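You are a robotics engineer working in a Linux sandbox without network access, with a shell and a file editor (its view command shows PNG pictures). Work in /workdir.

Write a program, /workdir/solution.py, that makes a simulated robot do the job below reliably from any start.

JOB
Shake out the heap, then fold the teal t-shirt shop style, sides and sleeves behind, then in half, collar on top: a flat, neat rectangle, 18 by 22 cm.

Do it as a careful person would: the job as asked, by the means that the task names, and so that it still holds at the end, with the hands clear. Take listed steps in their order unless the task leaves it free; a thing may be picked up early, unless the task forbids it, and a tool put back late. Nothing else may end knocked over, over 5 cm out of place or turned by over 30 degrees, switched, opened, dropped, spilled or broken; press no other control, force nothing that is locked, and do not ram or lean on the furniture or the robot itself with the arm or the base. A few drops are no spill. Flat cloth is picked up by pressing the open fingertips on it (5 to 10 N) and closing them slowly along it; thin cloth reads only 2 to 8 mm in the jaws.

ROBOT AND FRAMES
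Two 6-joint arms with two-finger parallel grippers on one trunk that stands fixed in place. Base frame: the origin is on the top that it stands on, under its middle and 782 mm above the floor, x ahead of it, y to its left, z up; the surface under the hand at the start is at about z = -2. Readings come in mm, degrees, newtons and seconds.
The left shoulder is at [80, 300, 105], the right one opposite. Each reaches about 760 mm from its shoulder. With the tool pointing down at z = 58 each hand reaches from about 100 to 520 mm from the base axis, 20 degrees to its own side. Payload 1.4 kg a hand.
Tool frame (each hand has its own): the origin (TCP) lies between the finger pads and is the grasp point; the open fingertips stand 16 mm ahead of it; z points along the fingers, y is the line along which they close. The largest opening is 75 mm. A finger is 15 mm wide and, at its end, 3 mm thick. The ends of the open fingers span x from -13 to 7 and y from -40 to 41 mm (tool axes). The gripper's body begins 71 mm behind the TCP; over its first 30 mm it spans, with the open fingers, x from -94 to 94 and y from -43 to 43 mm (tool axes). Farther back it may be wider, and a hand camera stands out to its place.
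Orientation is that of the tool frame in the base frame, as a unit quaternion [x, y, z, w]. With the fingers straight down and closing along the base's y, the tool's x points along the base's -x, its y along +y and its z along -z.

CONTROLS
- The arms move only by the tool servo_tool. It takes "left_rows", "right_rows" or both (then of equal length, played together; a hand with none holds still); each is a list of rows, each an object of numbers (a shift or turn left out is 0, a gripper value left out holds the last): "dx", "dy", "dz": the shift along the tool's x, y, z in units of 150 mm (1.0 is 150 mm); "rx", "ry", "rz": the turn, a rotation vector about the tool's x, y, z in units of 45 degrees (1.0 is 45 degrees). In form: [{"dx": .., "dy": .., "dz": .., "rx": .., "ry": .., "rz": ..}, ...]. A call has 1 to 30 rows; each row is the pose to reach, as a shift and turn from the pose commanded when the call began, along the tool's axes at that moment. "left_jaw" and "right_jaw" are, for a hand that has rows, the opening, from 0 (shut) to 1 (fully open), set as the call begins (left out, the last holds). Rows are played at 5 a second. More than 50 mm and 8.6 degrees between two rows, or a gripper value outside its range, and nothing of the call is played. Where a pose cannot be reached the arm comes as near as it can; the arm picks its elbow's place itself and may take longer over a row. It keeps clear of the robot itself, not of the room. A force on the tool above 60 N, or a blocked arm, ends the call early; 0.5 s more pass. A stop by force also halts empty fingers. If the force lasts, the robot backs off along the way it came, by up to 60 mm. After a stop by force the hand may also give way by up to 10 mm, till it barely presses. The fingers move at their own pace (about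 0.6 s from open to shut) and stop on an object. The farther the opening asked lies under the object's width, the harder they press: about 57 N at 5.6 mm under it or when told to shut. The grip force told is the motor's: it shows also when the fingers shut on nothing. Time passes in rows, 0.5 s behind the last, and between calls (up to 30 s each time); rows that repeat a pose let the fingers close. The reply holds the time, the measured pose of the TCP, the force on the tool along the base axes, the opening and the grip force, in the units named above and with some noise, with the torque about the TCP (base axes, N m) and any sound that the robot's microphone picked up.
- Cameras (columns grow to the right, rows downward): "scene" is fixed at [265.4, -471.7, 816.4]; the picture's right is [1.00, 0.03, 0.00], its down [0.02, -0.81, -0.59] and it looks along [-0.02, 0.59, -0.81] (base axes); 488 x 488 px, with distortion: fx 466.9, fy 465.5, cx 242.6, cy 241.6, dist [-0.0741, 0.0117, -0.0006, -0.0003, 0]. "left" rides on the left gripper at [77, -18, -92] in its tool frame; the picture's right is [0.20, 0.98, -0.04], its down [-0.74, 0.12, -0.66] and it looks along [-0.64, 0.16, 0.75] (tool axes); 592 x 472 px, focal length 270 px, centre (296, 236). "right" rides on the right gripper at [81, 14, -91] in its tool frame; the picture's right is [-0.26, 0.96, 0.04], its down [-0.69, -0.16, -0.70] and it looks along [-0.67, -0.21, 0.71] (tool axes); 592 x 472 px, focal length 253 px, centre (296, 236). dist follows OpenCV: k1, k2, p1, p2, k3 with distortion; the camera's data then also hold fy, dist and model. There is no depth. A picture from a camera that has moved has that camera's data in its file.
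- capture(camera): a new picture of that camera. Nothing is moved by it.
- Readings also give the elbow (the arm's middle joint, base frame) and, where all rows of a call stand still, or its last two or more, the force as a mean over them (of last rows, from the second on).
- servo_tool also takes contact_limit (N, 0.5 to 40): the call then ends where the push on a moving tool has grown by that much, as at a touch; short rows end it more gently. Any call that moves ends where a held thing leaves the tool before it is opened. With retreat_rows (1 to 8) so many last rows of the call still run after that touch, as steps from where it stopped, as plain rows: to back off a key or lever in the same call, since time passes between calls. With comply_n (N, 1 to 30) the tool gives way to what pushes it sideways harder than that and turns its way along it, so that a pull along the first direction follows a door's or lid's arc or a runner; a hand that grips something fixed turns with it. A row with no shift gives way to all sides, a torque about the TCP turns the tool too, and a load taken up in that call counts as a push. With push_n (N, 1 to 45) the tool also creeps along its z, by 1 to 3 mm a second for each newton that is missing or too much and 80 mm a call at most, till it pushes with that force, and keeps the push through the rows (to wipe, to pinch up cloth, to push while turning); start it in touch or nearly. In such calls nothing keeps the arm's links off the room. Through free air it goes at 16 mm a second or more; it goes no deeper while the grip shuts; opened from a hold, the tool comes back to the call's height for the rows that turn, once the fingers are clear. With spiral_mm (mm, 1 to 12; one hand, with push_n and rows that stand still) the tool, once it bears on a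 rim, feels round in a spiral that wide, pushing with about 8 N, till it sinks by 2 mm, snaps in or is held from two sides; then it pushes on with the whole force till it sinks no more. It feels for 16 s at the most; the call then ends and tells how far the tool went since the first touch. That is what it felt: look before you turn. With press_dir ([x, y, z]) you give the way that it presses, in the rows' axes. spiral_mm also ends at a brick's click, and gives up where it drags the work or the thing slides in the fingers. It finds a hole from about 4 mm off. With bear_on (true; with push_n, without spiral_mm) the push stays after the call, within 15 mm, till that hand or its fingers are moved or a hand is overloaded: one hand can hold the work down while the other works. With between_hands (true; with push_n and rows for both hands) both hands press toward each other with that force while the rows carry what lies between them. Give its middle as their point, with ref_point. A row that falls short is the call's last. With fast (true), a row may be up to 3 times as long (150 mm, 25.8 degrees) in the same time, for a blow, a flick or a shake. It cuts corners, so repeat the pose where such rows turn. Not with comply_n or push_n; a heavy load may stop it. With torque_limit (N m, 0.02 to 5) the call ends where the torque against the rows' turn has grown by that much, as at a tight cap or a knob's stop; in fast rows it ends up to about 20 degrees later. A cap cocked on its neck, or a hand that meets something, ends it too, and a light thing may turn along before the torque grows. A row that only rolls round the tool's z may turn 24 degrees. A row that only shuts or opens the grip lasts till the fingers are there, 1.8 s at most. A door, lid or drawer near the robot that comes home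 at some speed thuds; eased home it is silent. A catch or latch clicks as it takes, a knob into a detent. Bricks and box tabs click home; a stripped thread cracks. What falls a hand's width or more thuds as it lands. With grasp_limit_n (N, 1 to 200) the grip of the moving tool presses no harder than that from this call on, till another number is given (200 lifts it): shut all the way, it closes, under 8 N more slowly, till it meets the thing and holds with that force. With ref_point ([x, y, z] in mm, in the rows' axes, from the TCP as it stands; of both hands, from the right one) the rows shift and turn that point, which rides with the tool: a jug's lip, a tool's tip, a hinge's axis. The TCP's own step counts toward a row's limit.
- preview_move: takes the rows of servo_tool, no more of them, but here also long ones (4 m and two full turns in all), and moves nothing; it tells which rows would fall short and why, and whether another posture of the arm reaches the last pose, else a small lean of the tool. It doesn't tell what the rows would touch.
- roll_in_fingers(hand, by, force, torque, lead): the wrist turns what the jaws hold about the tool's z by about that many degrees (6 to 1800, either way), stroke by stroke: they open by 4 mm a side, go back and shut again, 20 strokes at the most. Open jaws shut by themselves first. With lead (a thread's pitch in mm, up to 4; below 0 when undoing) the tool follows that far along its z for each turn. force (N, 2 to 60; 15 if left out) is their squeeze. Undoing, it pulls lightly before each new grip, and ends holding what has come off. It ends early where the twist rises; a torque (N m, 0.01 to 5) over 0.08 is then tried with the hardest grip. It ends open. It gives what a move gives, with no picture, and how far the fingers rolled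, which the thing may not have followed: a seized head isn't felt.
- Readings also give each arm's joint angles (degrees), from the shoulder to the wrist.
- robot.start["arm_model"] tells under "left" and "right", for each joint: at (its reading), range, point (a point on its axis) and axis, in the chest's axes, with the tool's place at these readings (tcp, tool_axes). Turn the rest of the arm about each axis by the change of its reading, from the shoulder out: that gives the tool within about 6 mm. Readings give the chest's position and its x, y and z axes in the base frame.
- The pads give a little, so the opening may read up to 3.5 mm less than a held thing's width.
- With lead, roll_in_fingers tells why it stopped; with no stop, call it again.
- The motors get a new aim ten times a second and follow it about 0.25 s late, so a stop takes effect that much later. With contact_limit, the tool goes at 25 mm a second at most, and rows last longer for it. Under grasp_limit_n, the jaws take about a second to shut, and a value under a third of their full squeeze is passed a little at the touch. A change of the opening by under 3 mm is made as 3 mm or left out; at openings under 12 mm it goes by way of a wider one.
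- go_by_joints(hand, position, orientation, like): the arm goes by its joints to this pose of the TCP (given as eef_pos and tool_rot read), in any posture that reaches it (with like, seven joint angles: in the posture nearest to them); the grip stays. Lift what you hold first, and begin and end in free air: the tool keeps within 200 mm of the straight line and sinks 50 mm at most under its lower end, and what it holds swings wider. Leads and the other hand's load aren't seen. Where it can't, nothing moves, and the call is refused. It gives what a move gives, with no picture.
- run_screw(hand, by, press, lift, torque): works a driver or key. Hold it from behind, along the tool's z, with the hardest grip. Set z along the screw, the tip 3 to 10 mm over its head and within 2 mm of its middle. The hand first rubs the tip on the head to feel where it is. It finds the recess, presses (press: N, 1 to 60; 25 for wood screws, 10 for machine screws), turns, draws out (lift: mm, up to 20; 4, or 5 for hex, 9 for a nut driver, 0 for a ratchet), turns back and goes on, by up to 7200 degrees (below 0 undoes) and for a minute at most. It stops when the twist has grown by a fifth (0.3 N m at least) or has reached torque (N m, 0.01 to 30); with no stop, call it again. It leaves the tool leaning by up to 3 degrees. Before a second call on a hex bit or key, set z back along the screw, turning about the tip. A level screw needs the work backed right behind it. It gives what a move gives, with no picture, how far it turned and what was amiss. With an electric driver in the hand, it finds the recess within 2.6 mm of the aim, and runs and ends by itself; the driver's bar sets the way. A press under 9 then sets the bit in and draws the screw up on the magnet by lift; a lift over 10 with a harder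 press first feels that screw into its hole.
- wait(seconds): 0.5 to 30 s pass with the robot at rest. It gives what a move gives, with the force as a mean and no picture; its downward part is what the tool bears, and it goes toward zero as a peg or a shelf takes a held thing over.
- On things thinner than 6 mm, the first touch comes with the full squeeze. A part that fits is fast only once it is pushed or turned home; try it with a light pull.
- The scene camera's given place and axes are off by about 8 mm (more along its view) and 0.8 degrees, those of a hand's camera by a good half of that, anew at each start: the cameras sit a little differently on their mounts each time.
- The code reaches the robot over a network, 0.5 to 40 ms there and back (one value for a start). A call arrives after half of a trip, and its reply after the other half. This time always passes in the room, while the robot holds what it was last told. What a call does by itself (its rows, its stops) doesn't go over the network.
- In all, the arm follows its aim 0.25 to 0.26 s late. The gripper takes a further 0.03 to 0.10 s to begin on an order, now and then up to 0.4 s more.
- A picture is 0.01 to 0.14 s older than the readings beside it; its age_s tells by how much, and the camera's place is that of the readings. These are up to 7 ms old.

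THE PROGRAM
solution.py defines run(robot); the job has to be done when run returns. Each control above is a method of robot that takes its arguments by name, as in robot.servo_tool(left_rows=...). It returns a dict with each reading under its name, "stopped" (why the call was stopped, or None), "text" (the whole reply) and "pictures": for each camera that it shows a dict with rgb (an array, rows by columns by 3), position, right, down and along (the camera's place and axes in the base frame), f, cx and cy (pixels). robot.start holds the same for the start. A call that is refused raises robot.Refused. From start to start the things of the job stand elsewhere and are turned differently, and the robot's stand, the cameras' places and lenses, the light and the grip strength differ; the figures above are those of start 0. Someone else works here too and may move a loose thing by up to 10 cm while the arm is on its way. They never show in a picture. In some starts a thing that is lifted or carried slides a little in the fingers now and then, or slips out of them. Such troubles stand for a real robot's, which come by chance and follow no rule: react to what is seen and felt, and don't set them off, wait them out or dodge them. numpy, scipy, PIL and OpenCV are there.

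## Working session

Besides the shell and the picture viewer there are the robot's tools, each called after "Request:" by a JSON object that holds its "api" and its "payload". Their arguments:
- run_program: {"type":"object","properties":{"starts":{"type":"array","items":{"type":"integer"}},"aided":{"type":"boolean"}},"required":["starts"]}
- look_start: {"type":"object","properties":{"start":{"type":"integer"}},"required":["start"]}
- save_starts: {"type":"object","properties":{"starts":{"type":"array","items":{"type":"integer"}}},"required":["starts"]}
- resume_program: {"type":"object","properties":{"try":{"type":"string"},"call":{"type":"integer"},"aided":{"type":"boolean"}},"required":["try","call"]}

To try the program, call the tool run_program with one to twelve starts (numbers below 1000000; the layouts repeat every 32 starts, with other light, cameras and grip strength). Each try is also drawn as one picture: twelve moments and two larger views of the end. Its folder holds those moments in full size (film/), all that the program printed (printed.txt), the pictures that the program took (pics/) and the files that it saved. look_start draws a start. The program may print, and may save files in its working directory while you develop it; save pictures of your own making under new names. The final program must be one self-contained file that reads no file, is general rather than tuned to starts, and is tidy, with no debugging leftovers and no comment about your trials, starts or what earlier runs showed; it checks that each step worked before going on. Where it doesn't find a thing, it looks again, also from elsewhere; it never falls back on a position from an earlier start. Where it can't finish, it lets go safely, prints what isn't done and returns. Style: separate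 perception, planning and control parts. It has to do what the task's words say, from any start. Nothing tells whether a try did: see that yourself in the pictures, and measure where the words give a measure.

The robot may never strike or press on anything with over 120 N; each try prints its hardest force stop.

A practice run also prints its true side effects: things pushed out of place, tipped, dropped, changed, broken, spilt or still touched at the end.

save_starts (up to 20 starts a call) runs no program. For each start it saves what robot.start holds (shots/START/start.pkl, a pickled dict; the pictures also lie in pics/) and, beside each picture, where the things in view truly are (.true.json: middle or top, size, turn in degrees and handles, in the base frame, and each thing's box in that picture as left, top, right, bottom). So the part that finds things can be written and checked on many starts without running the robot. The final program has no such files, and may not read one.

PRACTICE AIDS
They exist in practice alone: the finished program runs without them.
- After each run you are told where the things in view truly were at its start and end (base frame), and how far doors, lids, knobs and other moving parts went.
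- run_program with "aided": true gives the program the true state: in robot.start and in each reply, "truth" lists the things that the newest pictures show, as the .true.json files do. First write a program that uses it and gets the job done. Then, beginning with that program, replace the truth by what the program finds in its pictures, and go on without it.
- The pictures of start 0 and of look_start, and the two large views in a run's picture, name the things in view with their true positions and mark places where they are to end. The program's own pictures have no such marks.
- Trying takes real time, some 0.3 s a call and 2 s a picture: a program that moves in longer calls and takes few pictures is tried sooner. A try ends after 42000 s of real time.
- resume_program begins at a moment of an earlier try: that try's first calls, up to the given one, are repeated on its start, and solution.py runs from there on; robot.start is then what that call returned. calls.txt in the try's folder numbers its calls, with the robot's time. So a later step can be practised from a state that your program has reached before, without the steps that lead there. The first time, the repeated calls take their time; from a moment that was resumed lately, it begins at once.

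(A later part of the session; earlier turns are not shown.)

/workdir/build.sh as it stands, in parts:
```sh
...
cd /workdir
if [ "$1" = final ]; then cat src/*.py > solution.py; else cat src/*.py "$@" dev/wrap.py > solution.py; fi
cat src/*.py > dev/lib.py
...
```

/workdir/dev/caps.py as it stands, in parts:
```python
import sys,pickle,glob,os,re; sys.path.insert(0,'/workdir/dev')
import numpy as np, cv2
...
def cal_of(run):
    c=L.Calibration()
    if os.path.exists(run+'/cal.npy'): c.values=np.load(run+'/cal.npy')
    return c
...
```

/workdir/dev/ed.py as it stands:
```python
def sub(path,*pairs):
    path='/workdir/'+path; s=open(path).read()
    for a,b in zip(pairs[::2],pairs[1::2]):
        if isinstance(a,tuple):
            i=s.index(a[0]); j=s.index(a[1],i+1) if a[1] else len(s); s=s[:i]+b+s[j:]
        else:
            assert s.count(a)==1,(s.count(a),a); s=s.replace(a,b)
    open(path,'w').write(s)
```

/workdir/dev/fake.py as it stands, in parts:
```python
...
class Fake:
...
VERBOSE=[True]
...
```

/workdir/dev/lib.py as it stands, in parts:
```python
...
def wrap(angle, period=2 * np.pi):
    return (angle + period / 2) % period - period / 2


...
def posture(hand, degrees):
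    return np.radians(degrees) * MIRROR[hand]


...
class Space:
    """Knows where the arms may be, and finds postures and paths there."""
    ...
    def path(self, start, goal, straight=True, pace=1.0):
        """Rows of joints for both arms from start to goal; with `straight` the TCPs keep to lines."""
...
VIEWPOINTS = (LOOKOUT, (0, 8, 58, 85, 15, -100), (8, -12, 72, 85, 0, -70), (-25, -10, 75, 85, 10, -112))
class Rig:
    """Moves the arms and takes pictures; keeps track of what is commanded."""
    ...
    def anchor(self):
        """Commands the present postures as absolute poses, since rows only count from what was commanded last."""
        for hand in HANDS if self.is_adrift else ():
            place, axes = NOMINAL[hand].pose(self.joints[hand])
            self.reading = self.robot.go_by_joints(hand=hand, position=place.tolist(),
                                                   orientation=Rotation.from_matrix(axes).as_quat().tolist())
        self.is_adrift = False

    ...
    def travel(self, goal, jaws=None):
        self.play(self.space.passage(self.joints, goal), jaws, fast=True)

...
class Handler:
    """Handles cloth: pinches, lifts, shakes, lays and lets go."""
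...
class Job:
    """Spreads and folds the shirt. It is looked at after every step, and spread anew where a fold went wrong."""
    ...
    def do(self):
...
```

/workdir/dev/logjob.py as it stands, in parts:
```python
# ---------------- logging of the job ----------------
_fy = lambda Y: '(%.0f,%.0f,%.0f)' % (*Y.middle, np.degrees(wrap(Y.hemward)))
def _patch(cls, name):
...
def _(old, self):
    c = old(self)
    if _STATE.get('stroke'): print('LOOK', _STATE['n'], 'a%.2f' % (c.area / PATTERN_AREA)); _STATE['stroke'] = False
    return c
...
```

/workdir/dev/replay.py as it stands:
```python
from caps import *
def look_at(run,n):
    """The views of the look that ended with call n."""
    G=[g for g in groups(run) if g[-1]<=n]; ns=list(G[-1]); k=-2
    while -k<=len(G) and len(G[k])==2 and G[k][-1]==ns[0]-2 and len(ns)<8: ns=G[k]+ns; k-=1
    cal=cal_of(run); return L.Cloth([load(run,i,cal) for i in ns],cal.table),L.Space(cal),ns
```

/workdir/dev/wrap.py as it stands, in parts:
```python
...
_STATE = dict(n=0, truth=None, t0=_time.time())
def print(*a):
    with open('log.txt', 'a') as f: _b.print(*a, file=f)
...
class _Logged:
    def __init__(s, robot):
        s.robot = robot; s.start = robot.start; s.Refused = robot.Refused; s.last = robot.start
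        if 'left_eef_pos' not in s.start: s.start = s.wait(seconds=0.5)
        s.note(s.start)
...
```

```bash
cd /workdir; python3 - <<'EOF'
import sys; sys.path.insert(0,'/workdir/dev')
from ed import sub
sub('dev/wrap.py',"                s.last = r\n","                s.last = r; _STATE['t'] = r['t']\n")
sub('dev/logjob.py','''    c = old(self)
''','''    if _STATE.get('t', 0) > T_LIMIT[0] and not _STATE.get('stroke'): old(self); print('LOOK', _STATE['n']); raise SystemError('time')
    c = old(self)
''','_fy = lambda','T_LIMIT = [650]\n_fy = lambda')
EOF
./build.sh dev/logjob.py; cat > dev/smoke.py <<'EOF'
from fake import *
import caps,cv2,types
VERBOSE[0]=False
sys.modules['lib']=L; caps.L=L
import replay; replay.L=L
R=Fake(); _s=R.servo_tool
import io,contextlib
def quiet(**k):
    with contextlib.redirect_stdout(io.StringIO()): return _s(**k)
R.servo_tool=quiet
rig=L.Rig(R); rig.calibration=caps.cal_of('/workdir/runs/018_start3'); rig.space=L.Space(rig.calibration)
seq=iter([('018',24),('018',41),('018',58),('018',81),('018',103),('027',10),('027',33),('027',56),('028',23),('028',38),('029',26)]*2)
def look():
    rig.anchor()
    for d in L.VIEWPOINTS[:2]: rig.travel({h:L.posture(h,d) for h in L.HANDS})
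    r,n=next(seq); return replay.look_at('/workdir/runs/%s_start3'%r,n)[0]
rig.look=look; L.Handler.check_unmoved=lambda *a:None
L.Job(rig).do()
EOF
cd dev; time python3 smoke.py 2>&1 | tail -40
```

```text
LOOK 0 a0.89 c0.91 f6 D(331,18,58) 
MATCH 0 a0.89 c0.91 f6 D(331,18,58)  k0.973 [None, array([-208.1,  303.8])]
PLAN FREE- l(561,98 f28 l30) r(369,-189 f-4 l10) [569.3  92.7   8.    0. ] [ 377.6 -193.9    8.     0. ]
LOOK 0 a0.92
MATCH 0 a0.92 c0.94 f7 D(354,-3,58)  k0.977 [None, array([-205.7,  334. ])]
PLAN FOLD- l(583,81 f13 l30) r(459,-203 f58 l10) [502.5 130.2  10.    0. ] [297.9 -72.6  14.    0. ]
LOOK 0 a0.94
MATCH 0 a0.94 c0.94 f8 D(333,9,59)  k0.990 [array([204.9, 295.7]), array([-216.4,  343.3])]
PLAN FOLD- l(564,97 f29 l30) r(446,-206 f59 l10) [484.3 145.2  10.    0. ] [273.9 -60.5  14.    0. ]
LOOK 0 a0.75
MATCH 0 a0.75 c0.96 f6 D(349,4,60) - k0.994 [array([221.7, 295.5]), None]
PLAN FREE+ l(318,248 f60 l10) r(153,-62 f113 l10) [309.2 253.3   8.    0. ] [144.3 -57.4   8.    0. ]
LOOK 0 a0.51
LOOK 0 a0.27 c0.27 f214 n(510,196,-121) 
PLAN heap l(337,64 f-123 l10)
Traceback (most recent call last):
  File "/workdir/dev/smoke.py", line 18, in <module>
    L.Job(rig).do()
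    ~~~~~~~~~~~~~^^
  File "/workdir/solution.py", line 1694, in do
    packet = self.fold(self.spread(tolerance), tolerance)
                       ~~~~~~~~~~~^^^^^^^^^^^
  File "/workdir/solution.py", line 1659, in spread
    spreader = Spreader(self.space, self._look(), history, last_held)
                                    ~~~~~~~~~~^^
  File "/workdir/solution.py", line 1718, in <lambda>
    old = getattr(cls, name); setattr(cls, name, lambda self, *a, **k: f(old, self, *a, **k))
                                                                       ~^^^^^^^^^^^^^^^^^^^^
  File "/workdir/solution.py", line 1740, in _
    c = old(self)
  File "/workdir/solution.py", line 1650, in _look
    seen, cloth = self._attempt(self.rig.look)
                  ~~~~~~~~~~~~~^^^^^^^^^^^^^^^
  File "/workdir/solution.py", line 1642, in _attempt
    return True, action(*arguments)
                 ~~~~~~^^^^^^^^^^^^
  File "/workdir/dev/smoke.py", line 16, in look
    r,n=next(seq); return replay.look_at('/workdir/runs/%s_start3'%r,n)[0]
        ~~~~^^^^^
StopIteration
real	0m27.327s
user	0m27.353s
sys	0m0.108s
```

Request:
{"api": "run_program", "payload": {"starts": [32,34,37,38,39,40,42,44,45,49,52,57], "aided": true}}

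```text
start 32: the program ran to its end; ended at 844 s after 722 calls; force stops 0; side effects: none; picture: runs/030_start32/film.png
truly, at the start (base frame, mm): teal t-shirt middle [277.0, 259.0, 21.0], its own corners (two of the hem, then the upper outer ends) [[252.0, 240.0, -1.0], [235.0, 181.0, -1.0], [240.0, 177.0, 15.0], [284.0, 305.0, -1.0]], the middle of its top edge [174.0, 226.0, 2.0], 23% lying open; green napkin middle [525.0, -191.0, -2.0], its own corners [[655.0, -331.0, -2.0], [666.0, -71.0, -2.0], [404.0, -56.0, -2.0], [392.0, -316.0, -2.0]], 100% lying open; lantern crank middle [764.0, -276.0, 184.0], turned to 0.0 degrees (shut 0.0, open 360.0); bean bowl middle [726.0, 133.0, 23.0], turned 103.0 degrees; wind-up lantern middle [793.0, -297.0, 73.0], turned 144.0 degrees; lemon half middle [746.0, -131.0, 14.0], turned 91.0 degrees
truly, at the end (base frame, mm): teal t-shirt middle [292.0, 42.0, 4.0], its own corners (two of the hem, then the upper outer ends) [[432.0, 253.0, 17.0], [504.0, 98.0, 14.0], [208.0, 2.0, 11.0], [99.0, 173.0, 3.0]], the middle of its top edge [132.0, -75.0, -1.0], 75% lying open; green napkin middle [525.0, -191.0, -2.0], its own corners [[655.0, -331.0, -2.0], [666.0, -71.0, -2.0], [406.0, -56.0, -2.0], [392.0, -316.0, -2.0]], 100% lying open; lantern crank middle [764.0, -276.0, 184.0], turned to 0.0 degrees (shut 0.0, open 360.0); bean bowl middle [726.0, 133.0, 23.0], turned 103.0 degrees; coffee mill crank middle [828.0, 66.0, 196.0], turned to 0.0 degrees (shut 0.0, open 360.0)
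truly, parts that move: lantern crank turns from 0 (shut) to 360 (open) degrees: 0 at the start, 0 to 0 on the way, 0 at the end; coffee mill crank turns from 0 (shut) to 360 (open) degrees: 0 at the start, 0 to 0 on the way, 0 at the end; lantern switch turns from 0 (shut) to 60 (open) degrees: 0 at the start, 0 to 0 on the way, 0 at the end; coffee mill drawer slides from 0 (shut) to 75 (open) mm: 0 at the start, 0 to 0 on the way, 0 at the end
ne 1739, in _
    if _STATE.get('t', 0) > T_LIMIT[0] and not _STATE.get('stroke'): old(self); print('LOOK', _STATE['n']); raise SystemError('time')
                                                                                                            ^^^^^^^^^^^^^^^^^^^^^^^^^
SystemError: time

start 34: the program ran to its end; ended at 390 s after 342 calls; force stops 0; side effects: none; picture: runs/030_start34/film.png
truly, at the start (base frame, mm): teal t-shirt middle [396.0, 361.0, 18.0], its own corners (two of the hem, then the upper outer ends) [[415.0, 347.0, -5.0], [486.0, 334.0, -5.0], [455.0, 443.0, 19.0], [291.0, 367.0, -5.0]], the middle of its top edge [455.0, 271.0, -2.0], 26% lying open; green napkin middle [628.0, -136.0, -6.0], its own corners [[768.0, -265.0, -6.0], [759.0, -5.0, -6.0], [496.0, -11.0, -6.0], [505.0, -271.0, -6.0]], 100% lying open; bean bowl middle [799.0, 189.0, 19.0], turned 99.0 degrees
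truly, at the end (base frame, mm): teal t-shirt middle [393.0, 114.0, 10.0], its own corners (two of the hem, then the upper outer ends) [[446.0, 229.0, 15.0], [490.0, 169.0, 19.0], [388.0, 61.0, 3.0], [383.0, 77.0, 5.0]], the middle of its top edge [458.0, 190.0, 12.0], 27% lying open
truly, parts that move: coffee mill crank turns from 0 (shut) to 360 (open) degrees: -0 at the start, -0 to -0 on the way, -0 at the end; lantern crank turns from 0 (shut) to 360 (open) degrees: 0 at the start, 0 to 0 on the way, 0 at the end

start 37: the program ran to its end; ended at 661 s after 441 calls; force stops 0; side effects: none; picture: runs/030_start37/film.png
truly, at the start (base frame, mm): teal t-shirt middle [330.0, 296.0, 19.0], its own corners (two of the hem, then the upper outer ends) [[413.0, 350.0, 2.0], [374.0, 346.0, 4.0], [365.0, 429.0, -1.0], [327.0, 186.0, -3.0]], the middle of its top edge [261.0, 368.0, 6.0], 24% lying open; green napkin middle [538.0, -225.0, -3.0], its own corners [[656.0, -376.0, -3.0], [689.0, -118.0, -3.0], [429.0, -81.0, -3.0], [395.0, -339.0, -3.0]], 100% lying open; lantern crank middle [753.0, -428.0, 182.0], turned to 0.0 degrees (shut 0.0, open 360.0); bean bowl middle [715.0, 52.0, 22.0], turned 136.0 degrees; wind-up lantern middle [788.0, -437.0, 71.0], turned 165.0 degrees; lantern switch middle [806.0, -369.0, 28.0], turned to 0.0 degrees (shut 0.0, open 60.0)
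truly, at the end (base frame, mm): teal t-shirt middle [312.0, -31.0, 3.0], its own corners (two of the hem, then the upper outer ends) [[457.0, 201.0, 2.0], [570.0, -81.0, 3.0], [283.0, -126.0, -2.0], [148.0, 111.0, 1.0]], the middle of its top edge [158.0, -122.0, 3.0], 82% lying open; green napkin middle [538.0, -225.0, -3.0], its own corners [[656.0, -376.0, -3.0], [689.0, -118.0, -3.0], [429.0, -81.0, -3.0], [395.0, -339.0, -3.0]], 100% lying open; lantern crank middle [753.0, -428.0, 182.0], turned to 0.0 degrees (shut 0.0, open 360.0); bean bowl middle [715.0, 52.0, 22.0], turned 136.0 degrees
truly, parts that move: lantern crank turns from 0 (shut) to 360 (open) degrees: 0 at the start, 0 to 0 on the way, 0 at the end; lantern switch turns from 0 (shut) to 60 (open) degrees: 0 at the start, 0 to 0 on the way, 0 at the end; coffee mill drawer slides from 0 (shut) to 75 (open) mm: 0 at the start, 0 to 0 on the way, 0 at the end; coffee mill crank turns from 0 (shut) to 360 (open) degrees: 0 at the start, 0 to 0 on the way, 0 at the end
ne 1739, in _
    if _STATE.get('t', 0) > T_LIMIT[0] and not _STATE.get('stroke'): old(self); print('LOOK', _STATE['n']); raise SystemError('time')
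                                                                                                            ^^^^^^^^^^^^^^^^^^^^^^^^^
SystemError: time

start 38: the program ran to its end; ended at 669 s after 592 calls; force stops 0; side effects: none; picture: runs/030_start38/film.png
truly, at the start (base frame, mm): teal t-shirt middle [214.0, 314.0, 20.0], its own corners (two of the hem, then the upper outer ends) [[226.0, 295.0, -5.0], [264.0, 343.0, -5.0], [290.0, 379.0, -4.0], [190.0, 230.0, -5.0]], the middle of its top edge [317.0, 319.0, -4.0], 24% lying open; green napkin middle [523.0, -138.0, -6.0], its own corners [[668.0, -263.0, -6.0], [651.0, -4.0, -6.0], [388.0, -17.0, -6.0], [405.0, -277.0, -6.0]], 100% lying open; bean bowl middle [649.0, 182.0, 19.0], turned 117.0 degrees; lantern switch middle [767.0, -152.0, 26.0], turned to 0.0 degrees (shut 0.0, open 60.0); lantern crank middle [802.0, -223.0, 180.0], turned to 0.0 degrees (shut 0.0, open 360.0); lemon half middle [741.0, -49.0, 10.0], turned 141.0 degrees; wind-up lantern middle [823.0, -194.0, 69.0], turned -126.0 degrees
truly, at the end (base frame, mm): teal t-shirt middle [344.0, 103.0, 1.0], its own corners (two of the hem, then the upper outer ends) [[543.0, 223.0, 0.0], [545.0, 172.0, 4.0], [264.0, 64.0, 15.0], [276.0, 18.0, 12.0]], the middle of its top edge [167.0, 23.0, -5.0], 51% lying open; green napkin middle [517.0, -140.0, -6.0], its own corners [[665.0, -261.0, -6.0], [640.0, -2.0, -5.0], [378.0, -23.0, -6.0], [403.0, -282.0, -5.0]], 100% lying open; bean bowl middle [649.0, 182.0, 19.0], turned 117.0 degrees; lantern crank middle [802.0, -223.0, 180.0], turned to 0.0 degrees (shut 0.0, open 360.0); coffee mill crank middle [838.0, 194.0, 192.0], turned to 0.0 degrees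 (shut 0.0, open 360.0)
truly, parts that move: lantern switch turns from 0 (shut) to 60 (open) degrees: 0 at the start, 0 to 0 on the way, 0 at the end; lantern crank turns from 0 (shut) to 360 (open) degrees: 0 at the start, 0 to 0 on the way, 0 at the end; coffee mill crank turns from 0 (shut) to 360 (open) degrees: 0 at the start, 0 to 0 on the way, 0 at the end; coffee mill drawer slides from 0 (shut) to 75 (open) mm: 0 at the start, 0 to 0 on the way, 0 at the end
ne 1739, in _
    if _STATE.get('t', 0) > T_LIMIT[0] and not _STATE.get('stroke'): old(self); print('LOOK', _STATE['n']); raise SystemError('time')
                                                                                                            ^^^^^^^^^^^^^^^^^^^^^^^^^
SystemError: time

start 39: the program ran to its end; ended at 426 s after 325 calls; force stops 0; side effects: none; picture: runs/030_start39/film.png
truly, at the start (base frame, mm): teal t-shirt middle [313.0, 367.0, 21.0], its own corners (two of the hem, then the upper outer ends) [[386.0, 407.0, 0.0], [336.0, 466.0, 0.0], [310.0, 435.0, -1.0], [386.0, 275.0, -1.0]], the middle of its top edge [200.0, 370.0, 7.0], 24% lying open; green napkin middle [588.0, -117.0, -1.0], its own corners [[736.0, -239.0, -1.0], [712.0, 21.0, -1.0], [450.0, 0.0, -1.0], [474.0, -259.0, -1.0]], 100% lying open; bean bowl middle [716.0, 269.0, 24.0], turned 49.0 degrees
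truly, at the end (base frame, mm): teal t-shirt middle [389.0, 102.0, 15.0], its own corners (two of the hem, then the upper outer ends) [[411.0, 219.0, 21.0], [484.0, 141.0, 9.0], [413.0, 106.0, 3.0], [369.0, 76.0, 9.0]], the middle of its top edge [436.0, 197.0, 7.0], 24% lying open; green napkin middle [588.0, -117.0, -1.0], its own corners [[736.0, -239.0, -1.0], [712.0, 21.0, -1.0], [450.0, -1.0, -1.0], [474.0, -259.0, -1.0]], 100% lying open; bean bowl middle [716.0, 269.0, 24.0], turned 49.0 degrees; lantern crank middle [843.0, -201.0, 185.0], turned to 0.0 degrees (shut 0.0, open 360.0); coffee mill crank middle [852.0, 184.0, 197.0], turned to 0.0 degrees (shut 0.0, open 360.0)
truly, parts that move: lantern crank turns from 0 (shut) to 360 (open) degrees: 0 at the start, 0 to 0 on the way, 0 at the end; coffee mill crank turns from 0 (shut) to 360 (open) degrees: 0 at the start, 0 to 0 on the way, 0 at the end; lantern switch turns from 0 (shut) to 60 (open) degrees: 0 at the start, 0 to 0 on the way, 0 at the end; coffee mill drawer slides from 0 (shut) to 75 (open) mm: 0 at the start, 0 to 0 on the way, 0 at the end

start 40: the program ran to its end; ended at 447 s after 346 calls; force stops 0; side effects: none; picture: runs/030_start40/film.png
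truly, at the start (base frame, mm): teal t-shirt middle [385.0, 277.0, 22.0], its own corners (two of the hem, then the upper outer ends) [[495.0, 326.0, 0.0], [437.0, 364.0, 10.0], [433.0, 339.0, -1.0], [363.0, 170.0, -1.0]], the middle of its top edge [311.0, 351.0, 7.0], 23% lying open; green napkin middle [593.0, -224.0, -1.0], its own corners [[719.0, -368.0, -1.0], [737.0, -108.0, -1.0], [475.0, -86.0, -1.0], [457.0, -346.0, -1.0]], 100% lying open; lantern switch middle [796.0, -279.0, 30.0], turned to 0.0 degrees (shut 0.0, open 60.0); wind-up lantern middle [809.0, -348.0, 73.0], turned -170.0 degrees; bean bowl middle [736.0, 49.0, 24.0], turned 72.0 degrees
truly, at the end (base frame, mm): teal t-shirt middle [429.0, 57.0, 14.0], its own corners (two of the hem, then the upper outer ends) [[509.0, 146.0, 22.0], [534.0, 104.0, 23.0], [422.0, -2.0, 29.0], [409.0, 60.0, 11.0]], the middle of its top edge [501.0, 123.0, 12.0], 27% lying open; green napkin middle [593.0, -224.0, -1.0], its own corners [[719.0, -368.0, -1.0], [737.0, -108.0, -1.0], [475.0, -86.0, -1.0], [457.0, -346.0, -1.0]], 100% lying open; lantern crank middle [773.0, -354.0, 185.0], turned to 0.0 degrees (shut 0.0, open 360.0)
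truly, parts that move: lantern switch turns from 0 (shut) to 60 (open) degrees: 0 at the start, 0 to 0 on the way, 0 at the end; lantern crank turns from 0 (shut) to 360 (open) degrees: 0 at the start, 0 to 0 on the way, 0 at the end; coffee mill crank turns from 0 (shut) to 360 (open) degrees: 0 at the start, 0 to 0 on the way, 0 at the end

start 42: the program ran to its end; ended at 401 s after 317 calls; force stops 0; side effects: none; picture: runs/030_start42/film.png
truly, at the start (base frame, mm): teal t-shirt middle [325.0, 268.0, 28.0], its own corners (two of the hem, then the upper outer ends) [[389.0, 312.0, 21.0], [311.0, 338.0, 18.0], [316.0, 348.0, 0.0], [387.0, 307.0, 0.0]], the middle of its top edge [318.0, 276.0, 2.0], 19% lying open; green napkin middle [490.0, -224.0, 0.0], its own corners [[612.0, -371.0, 0.0], [637.0, -112.0, 0.0], [375.0, -83.0, 0.0], [350.0, -342.0, 0.0]], 100% lying open; lantern crank middle [676.0, -331.0, 186.0], turned to 0.0 degrees (shut 0.0, open 360.0); wind-up lantern middle [712.0, -329.0, 74.0], turned -178.0 degrees; lantern switch middle [709.0, -259.0, 31.0], turned to 0.0 degrees (shut 0.0, open 60.0); bean bowl middle [666.0, 114.0, 25.0], turned 114.0 degrees; lemon half middle [709.0, -154.0, 15.0], turned 131.0 degrees
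truly, at the end (base frame, mm): teal t-shirt middle [429.0, 65.0, 14.0], its own corners (two of the hem, then the upper outer ends) [[514.0, 154.0, 30.0], [514.0, 102.0, 14.0], [418.0, 103.0, 20.0], [449.0, 9.0, 8.0]], the middle of its top edge [509.0, 123.0, 31.0], 25% lying open; lantern crank middle [676.0, -331.0, 186.0], turned to 0.0 degrees (shut 0.0, open 360.0); green napkin middle [490.0, -224.0, 0.0], its own corners [[612.0, -371.0, 0.0], [636.0, -112.0, 0.0], [375.0, -84.0, 0.0], [351.0, -342.0, 0.0]], 100% lying open; wind-up lantern middle [712.0, -329.0, 74.0], turned -178.0 degrees; lantern switch middle [709.0, -259.0, 31.0], turned to 0.0 degrees (shut 0.0, open 60.0); bean bowl middle [666.0, 114.0, 25.0], turned 114.0 degrees; lemon half middle [709.0, -154.0, 15.0], turned 131.0 degrees
truly, parts that move: lantern crank turns from 0 (shut) to 360 (open) degrees: 0 at the start, 0 to 0 on the way, 0 at the end; lantern switch turns from 0 (shut) to 60 (open) degrees: 0 at the start, 0 to 0 on the way, 0 at the end; coffee mill crank turns from 0 (shut) to 360 (open) degrees: -0 at the start, -0 to -0 on the way, -0 at the end; coffee mill drawer slides from 0 (shut) to 75 (open) mm: 0 at the start, 0 to 0 on the way, 0 at the end

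start 44: the program ran to its end; ended at 484 s after 374 calls; force stops 0; side effects: none; picture: runs/030_start44/film.png
truly, at the start (base frame, mm): teal t-shirt middle [309.0, 220.0, 25.0], its own corners (two of the hem, then the upper outer ends) [[345.0, 162.0, -2.0], [339.0, 206.0, 15.0], [397.0, 235.0, -3.0], [229.0, 154.0, -3.0]], the middle of its top edge [340.0, 314.0, 3.0], 20% lying open; green napkin middle [542.0, -290.0, -3.0], its own corners [[666.0, -434.0, -3.0], [687.0, -175.0, -3.0], [425.0, -151.0, -3.0], [404.0, -410.0, -3.0]], 100% lying open; lemon half middle [773.0, -217.0, 13.0], turned 133.0 degrees; wind-up lantern middle [786.0, -384.0, 71.0], turned 118.0 degrees; bean bowl middle [704.0, 41.0, 22.0], turned 86.0 degrees; near right chair middle [580.0, 223.0, -257.0], turned -4.0 degrees
truly, at the end (base frame, mm): teal t-shirt middle [399.0, 29.0, 11.0], its own corners (two of the hem, then the upper outer ends) [[486.0, 106.0, 14.0], [497.0, 72.0, 16.0], [379.0, 50.0, 1.0], [365.0, 14.0, 17.0]], the middle of its top edge [480.0, 81.0, 12.0], 26% lying open; green napkin middle [542.0, -290.0, -3.0], its own corners [[666.0, -434.0, -3.0], [687.0, -175.0, -3.0], [426.0, -152.0, -3.0], [404.0, -410.0, -3.0]], 100% lying open; lantern crank middle [770.0, -353.0, 183.0], turned to 0.0 degrees (shut 0.0, open 360.0); bean bowl middle [704.0, 41.0, 22.0], turned 86.0 degrees
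truly, parts that move: lantern crank turns from 0 (shut) to 360 (open) degrees: 0 at the start, 0 to 0 on the way, 0 at the end; coffee mill crank turns from 0 (shut) to 360 (open) degrees: 0 at the start, 0 to 0 on the way, 0 at the end; coffee mill drawer slides from 0 (shut) to 75 (open) mm: 0 at the start, 0 to 0 on the way, 0 at the end; lantern switch turns from 0 (shut) to 60 (open) degrees: 0 at the start, 0 to 0 on the way, 0 at the end

start 45: the program ran to its end; ended at 611 s after 428 calls; force stops 0; side effects: none; picture: runs/030_start45/film.png
truly, at the start (base frame, mm): teal t-shirt middle [444.0, 301.0, 18.0], its own corners (two of the hem, then the upper outer ends) [[459.0, 311.0, -8.0], [412.0, 357.0, -8.0], [380.0, 383.0, 0.0], [521.0, 332.0, 5.0]], the middle of its top edge [485.0, 375.0, -6.0], 22% lying open; green napkin middle [673.0, -181.0, -9.0], its own corners [[810.0, -315.0, -9.0], [808.0, -54.0, -9.0], [545.0, -52.0, -9.0], [547.0, -312.0, -9.0]], 100% lying open
truly, at the end (base frame, mm): teal t-shirt middle [439.0, 71.0, 6.0], its own corners (two of the hem, then the upper outer ends) [[529.0, 148.0, -2.0], [542.0, 99.0, 15.0], [424.0, 24.0, 0.0], [392.0, 131.0, -1.0]], the middle of its top edge [497.0, 115.0, 6.0], 27% lying open; green napkin middle [673.0, -181.0, -9.0], its own corners [[810.0, -315.0, -9.0], [808.0, -54.0, -9.0], [545.0, -52.0, -9.0], [547.0, -312.0, -8.0]], 100% lying open
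truly, parts that move: lantern switch turns from 0 (shut) to 60 (open) degrees: 0 at the start, 0 to 0 on the way, 0 at the end; coffee mill crank turns from 0 (shut) to 360 (open) degrees: 0 at the start, 0 to 0 on the way, 0 at the end; coffee mill drawer slides from 0 (shut) to 75 (open) mm: 0 at the start, 0 to 0 on the way, 0 at the end

start 49: the program ran to its end; ended at 657 s after 492 calls; force stops 0; side effects: none; picture: runs/030_start49/film.png
truly, at the start (base frame, mm): teal t-shirt middle [259.0, 299.0, 20.0], its own corners (two of the hem, then the upper outer ends) [[288.0, 362.0, 9.0], [217.0, 342.0, -7.0], [157.0, 276.0, -7.0], [305.0, 383.0, -7.0]], the middle of its top edge [244.0, 206.0, 4.0], 20% lying open; green napkin middle [474.0, -249.0, -7.0], its own corners [[603.0, -390.0, -7.0], [617.0, -130.0, -7.0], [354.0, -113.0, -7.0], [340.0, -372.0, -7.0]], 100% lying open; lantern switch middle [788.0, -356.0, 24.0], turned to 0.0 degrees (shut 0.0, open 60.0); wind-up lantern middle [781.0, -426.0, 67.0], turned 174.0 degrees; near right chair middle [500.0, 264.0, -261.0], turned -2.0 degrees
truly, at the end (base frame, mm): teal t-shirt middle [318.0, 50.0, 1.0], its own corners (two of the hem, then the upper outer ends) [[222.0, -85.0, 13.0], [294.0, -36.0, 7.0], [263.0, 308.0, 1.0], [490.0, -81.0, -5.0]], the middle of its top edge [468.0, 157.0, -1.0], 69% lying open; green napkin middle [481.0, -251.0, -7.0], its own corners [[600.0, -400.0, -7.0], [629.0, -141.0, -7.0], [369.0, -108.0, -7.0], [339.0, -366.0, -7.0]], 100% lying open
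truly, parts that move: lantern switch turns from 0 (shut) to 60 (open) degrees: 0 at the start, 0 to 0 on the way, 0 at the end; coffee mill crank turns from 0 (shut) to 360 (open) degrees: 0 at the start, 0 to 0 on the way, 0 at the end; lantern crank turns from 0 (shut) to 360 (open) degrees: 0 at the start, 0 to 0 on the way, 0 at the end; coffee mill drawer slides from 0 (shut) to 75 (open) mm: 0 at the start, 0 to 0 on the way, 0 at the end
ne 1739, in _
    if _STATE.get('t', 0) > T_LIMIT[0] and not _STATE.get('stroke'): old(self); print('LOOK', _STATE['n']); raise SystemError('time')
                                                                                                            ^^^^^^^^^^^^^^^^^^^^^^^^^
SystemError: time

start 52: the program ran to its end; ended at 689 s after 535 calls; force stops 0; side effects: none; picture: runs/030_start52/film.png
truly, at the start (base frame, mm): teal t-shirt middle [268.0, 221.0, 24.0], its own corners (two of the hem, then the upper outer ends) [[260.0, 213.0, 1.0], [325.0, 221.0, 1.0], [346.0, 191.0, 1.0], [180.0, 214.0, 1.0]], the middle of its top edge [340.0, 149.0, 8.0], 25% lying open; green napkin middle [495.0, -265.0, 0.0], its own corners [[621.0, -408.0, 0.0], [639.0, -148.0, 0.0], [377.0, -127.0, 0.0], [359.0, -387.0, 0.0]], 100% lying open; lemon half middle [730.0, -199.0, 16.0], turned 102.0 degrees; wind-up lantern middle [782.0, -369.0, 75.0], turned 169.0 degrees; lantern switch middle [796.0, -300.0, 32.0], turned to 0.0 degrees (shut 0.0, open 60.0); bean bowl middle [681.0, -3.0, 25.0], turned 139.0 degrees; near right chair middle [527.0, 248.0, -253.0], turned -3.0 degrees
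truly, at the end (base frame, mm): teal t-shirt middle [301.0, 73.0, 6.0], its own corners (two of the hem, then the upper outer ends) [[455.0, -102.0, 1.0], [442.0, 178.0, 2.0], [252.0, 316.0, 12.0], [207.0, -120.0, 4.0]], the middle of its top edge [298.0, 82.0, 5.0], 67% lying open; green napkin middle [495.0, -265.0, 0.0], its own corners [[621.0, -408.0, 0.0], [639.0, -148.0, 0.0], [377.0, -127.0, 0.0], [359.0, -387.0, 0.0]], 100% lying open; lantern crank middle [747.0, -362.0, 186.0], turned to 0.0 degrees (shut 0.0, open 360.0); lemon half middle [730.0, -199.0, 16.0], turned 102.0 degrees; bean bowl middle [681.0, -3.0, 25.0], turned 139.0 degrees
truly, parts that move: lantern switch turns from 0 (shut) to 60 (open) degrees: 0 at the start, 0 to 0 on the way, 0 at the end; lantern crank turns from 0 (shut) to 360 (open) degrees: 0 at the start, 0 to 0 on the way, 0 at the end; coffee mill crank turns from 0 (shut) to 360 (open) degrees: -0 at the start, -0 to -0 on the way, -0 at the end; coffee mill drawer slides from 0 (shut) to 75 (open) mm: 0 at the start, 0 to 0 on the way, 0 at the end
ne 1739, in _
    if _STATE.get('t', 0) > T_LIMIT[0] and not _STATE.get('stroke'): old(self); print('LOOK', _STATE['n']); raise SystemError('time')
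                                                                                                            ^^^^^^^^^^^^^^^^^^^^^^^^^
SystemError: time

start 57: the program ran to its end; ended at 691 s after 555 calls; force stops 0; side effects: none; picture: runs/030_start57/film.png
truly, at the start (base frame, mm): teal t-shirt middle [279.0, 362.0, 25.0], its own corners (two of the hem, then the upper outer ends) [[296.0, 411.0, 0.0], [235.0, 341.0, 0.0], [176.0, 346.0, -1.0], [361.0, 427.0, -1.0]], the middle of its top edge [299.0, 244.0, 0.0], 23% lying open; green napkin middle [600.0, -128.0, -1.0], its own corners [[743.0, -255.0, -1.0], [729.0, 5.0, -1.0], [466.0, -7.0, -1.0], [480.0, -266.0, -1.0]], 100% lying open; bean bowl middle [777.0, 175.0, 24.0], turned 65.0 degrees; lantern crank middle [811.0, -194.0, 185.0], turned to 0.0 degrees (shut 0.0, open 360.0)
truly, at the end (base frame, mm): teal t-shirt middle [396.0, 104.0, 14.0], its own corners (two of the hem, then the upper outer ends) [[421.0, 196.0, 18.0], [448.0, 179.0, 9.0], [405.0, 53.0, 7.0], [358.0, 109.0, 6.0]], the middle of its top edge [454.0, 147.0, 28.0], 25% lying open; green napkin middle [600.0, -128.0, -1.0], its own corners [[743.0, -255.0, -1.0], [729.0, 5.0, -1.0], [466.0, -6.0, -1.0], [480.0, -266.0, -1.0]], 100% lying open; lantern crank middle [811.0, -194.0, 185.0], turned to 0.0 degrees (shut 0.0, open 360.0)
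truly, parts that move: lantern crank turns from 0 (shut) to 360 (open) degrees: 0 at the start, 0 to 0 on the way, 0 at the end; coffee mill crank turns from 0 (shut) to 360 (open) degrees: -0 at the start, -0 to -0 on the way, -0 at the end; lantern switch turns from 0 (shut) to 60 (open) degrees: 0 at the start, 0 to 0 on the way, 0 at the end; coffee mill drawer slides from 0 (shut) to 75 (open) mm: 0 at the start, 0 to 0 on the way, 0 at the end
ne 1739, in _
    if _STATE.get('t', 0) > T_LIMIT[0] and not _STATE.get('stroke'): old(self); print('LOOK', _STATE['n']); raise SystemError('time')
                                                                                                            ^^^^^^^^^^^^^^^^^^^^^^^^^
SystemError: time
```

```bash
cd /workdir; ls; ls src dev; wc -l src/*; cat build.sh; cat dev/sum.sh; ls runs | tail -20
```

```text
__pycache__
build.sh
dev
pics
runs
shots
solution.py
src
start0
view
dev:
after.sh
calib0.py
calib1.py
caps.py
chain.py
ctl0.py
e.py
ed.py
exp1.py
exp2.py
exp3.py
exp4.py
exp5.py
exp6.py
fake.py
feas.py
feas2.py
fit.py
info.py
kin.py
layouts.pkl
lib.py
logjob.py
looks.py
model.py
mont.py
probe1.py
probe2.py
probe3.py
probe4.py
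probe5.py
replay.py
res.py
sc.py
sheet.py
show.py
simplan.py
skills.py
smoke.py
src_v018
sum.sh
t.py
t1.py
t10.py
t11.py
t12.py
t13.py
t14.py
t15.py
t2.py
t3.py
t4.py
t5.py
t6.py
t7.py
t8.py
t9.py
vcat.py
why.py
whylay.py
wrap.py
zoom.py

src:
00_head.py
10_arm.py
20_camera.py
25_cloth.py
30_motion.py
32_grips.py
35_places.py
38_choice.py
39_folds.py
40_control.py
45_skills.py
50_job.py
   26 src/00_head.py
  145 src/10_arm.py
  203 src/20_camera.py
  261 src/25_cloth.py
  174 src/30_motion.py
   55 src/32_grips.py
  172 src/35_places.py
  153 src/38_choice.py
  171 src/39_folds.py
  114 src/40_control.py
  150 src/45_skills.py
   86 src/50_job.py
 1710 total
#!/bin/bash
# usage: build.sh [extra file]  -> development build;  build.sh final -> tidy build
cd /workdir
if [ "$1" = final ]; then cat src/*.py > solution.py; else cat src/*.py "$@" dev/wrap.py > solution.py; fi
cat src/*.py > dev/lib.py
python3 -m py_compile solution.py
#!/bin/bash
cd /workdir/runs; for d in $(ls -d $1* | sort -V); do echo -n "${d#*start}:"; grep -E "^(LOOK|MATCH|PLAN|SETBACK|Trace|NOTE|The )|  !" $d/log.txt | sed -e 's/  */ /g; s/; the commanded pose.*//; s/approached as far as the arm can//; s/SETBACK //' | awk -v V="$V" '/^LOOK/{if(NF>3){ if(substr($6,1,1)=="n") printf " #%s[%s]",$2,substr($3,3); else printf " #%s[%s %s]", $2,$5,V?$6:substr($6,1,1)} else printf " #%s",$2; next} /^MATCH/{printf "[%s%s]",$5,V?$6:""; next} /^PLAN/{p=$2; if(!V) sub(/\(.*,/,"(",p); printf " %s", p; next} {printf " |%s|", substr($0,1,100)}'; grep -E "^  #" $d/log.txt | tail -1 | awk '{printf " %s %s",$2,$3}'; echo; done
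022_start3
023_start3
024_start3
025_start3
026_start3
027_start3
028_start3
029_start3
030_start32
030_start34
030_start37
030_start38
030_start39
030_start40
030_start42
030_start44
030_start45
030_start49
030_start52
030_start57
```

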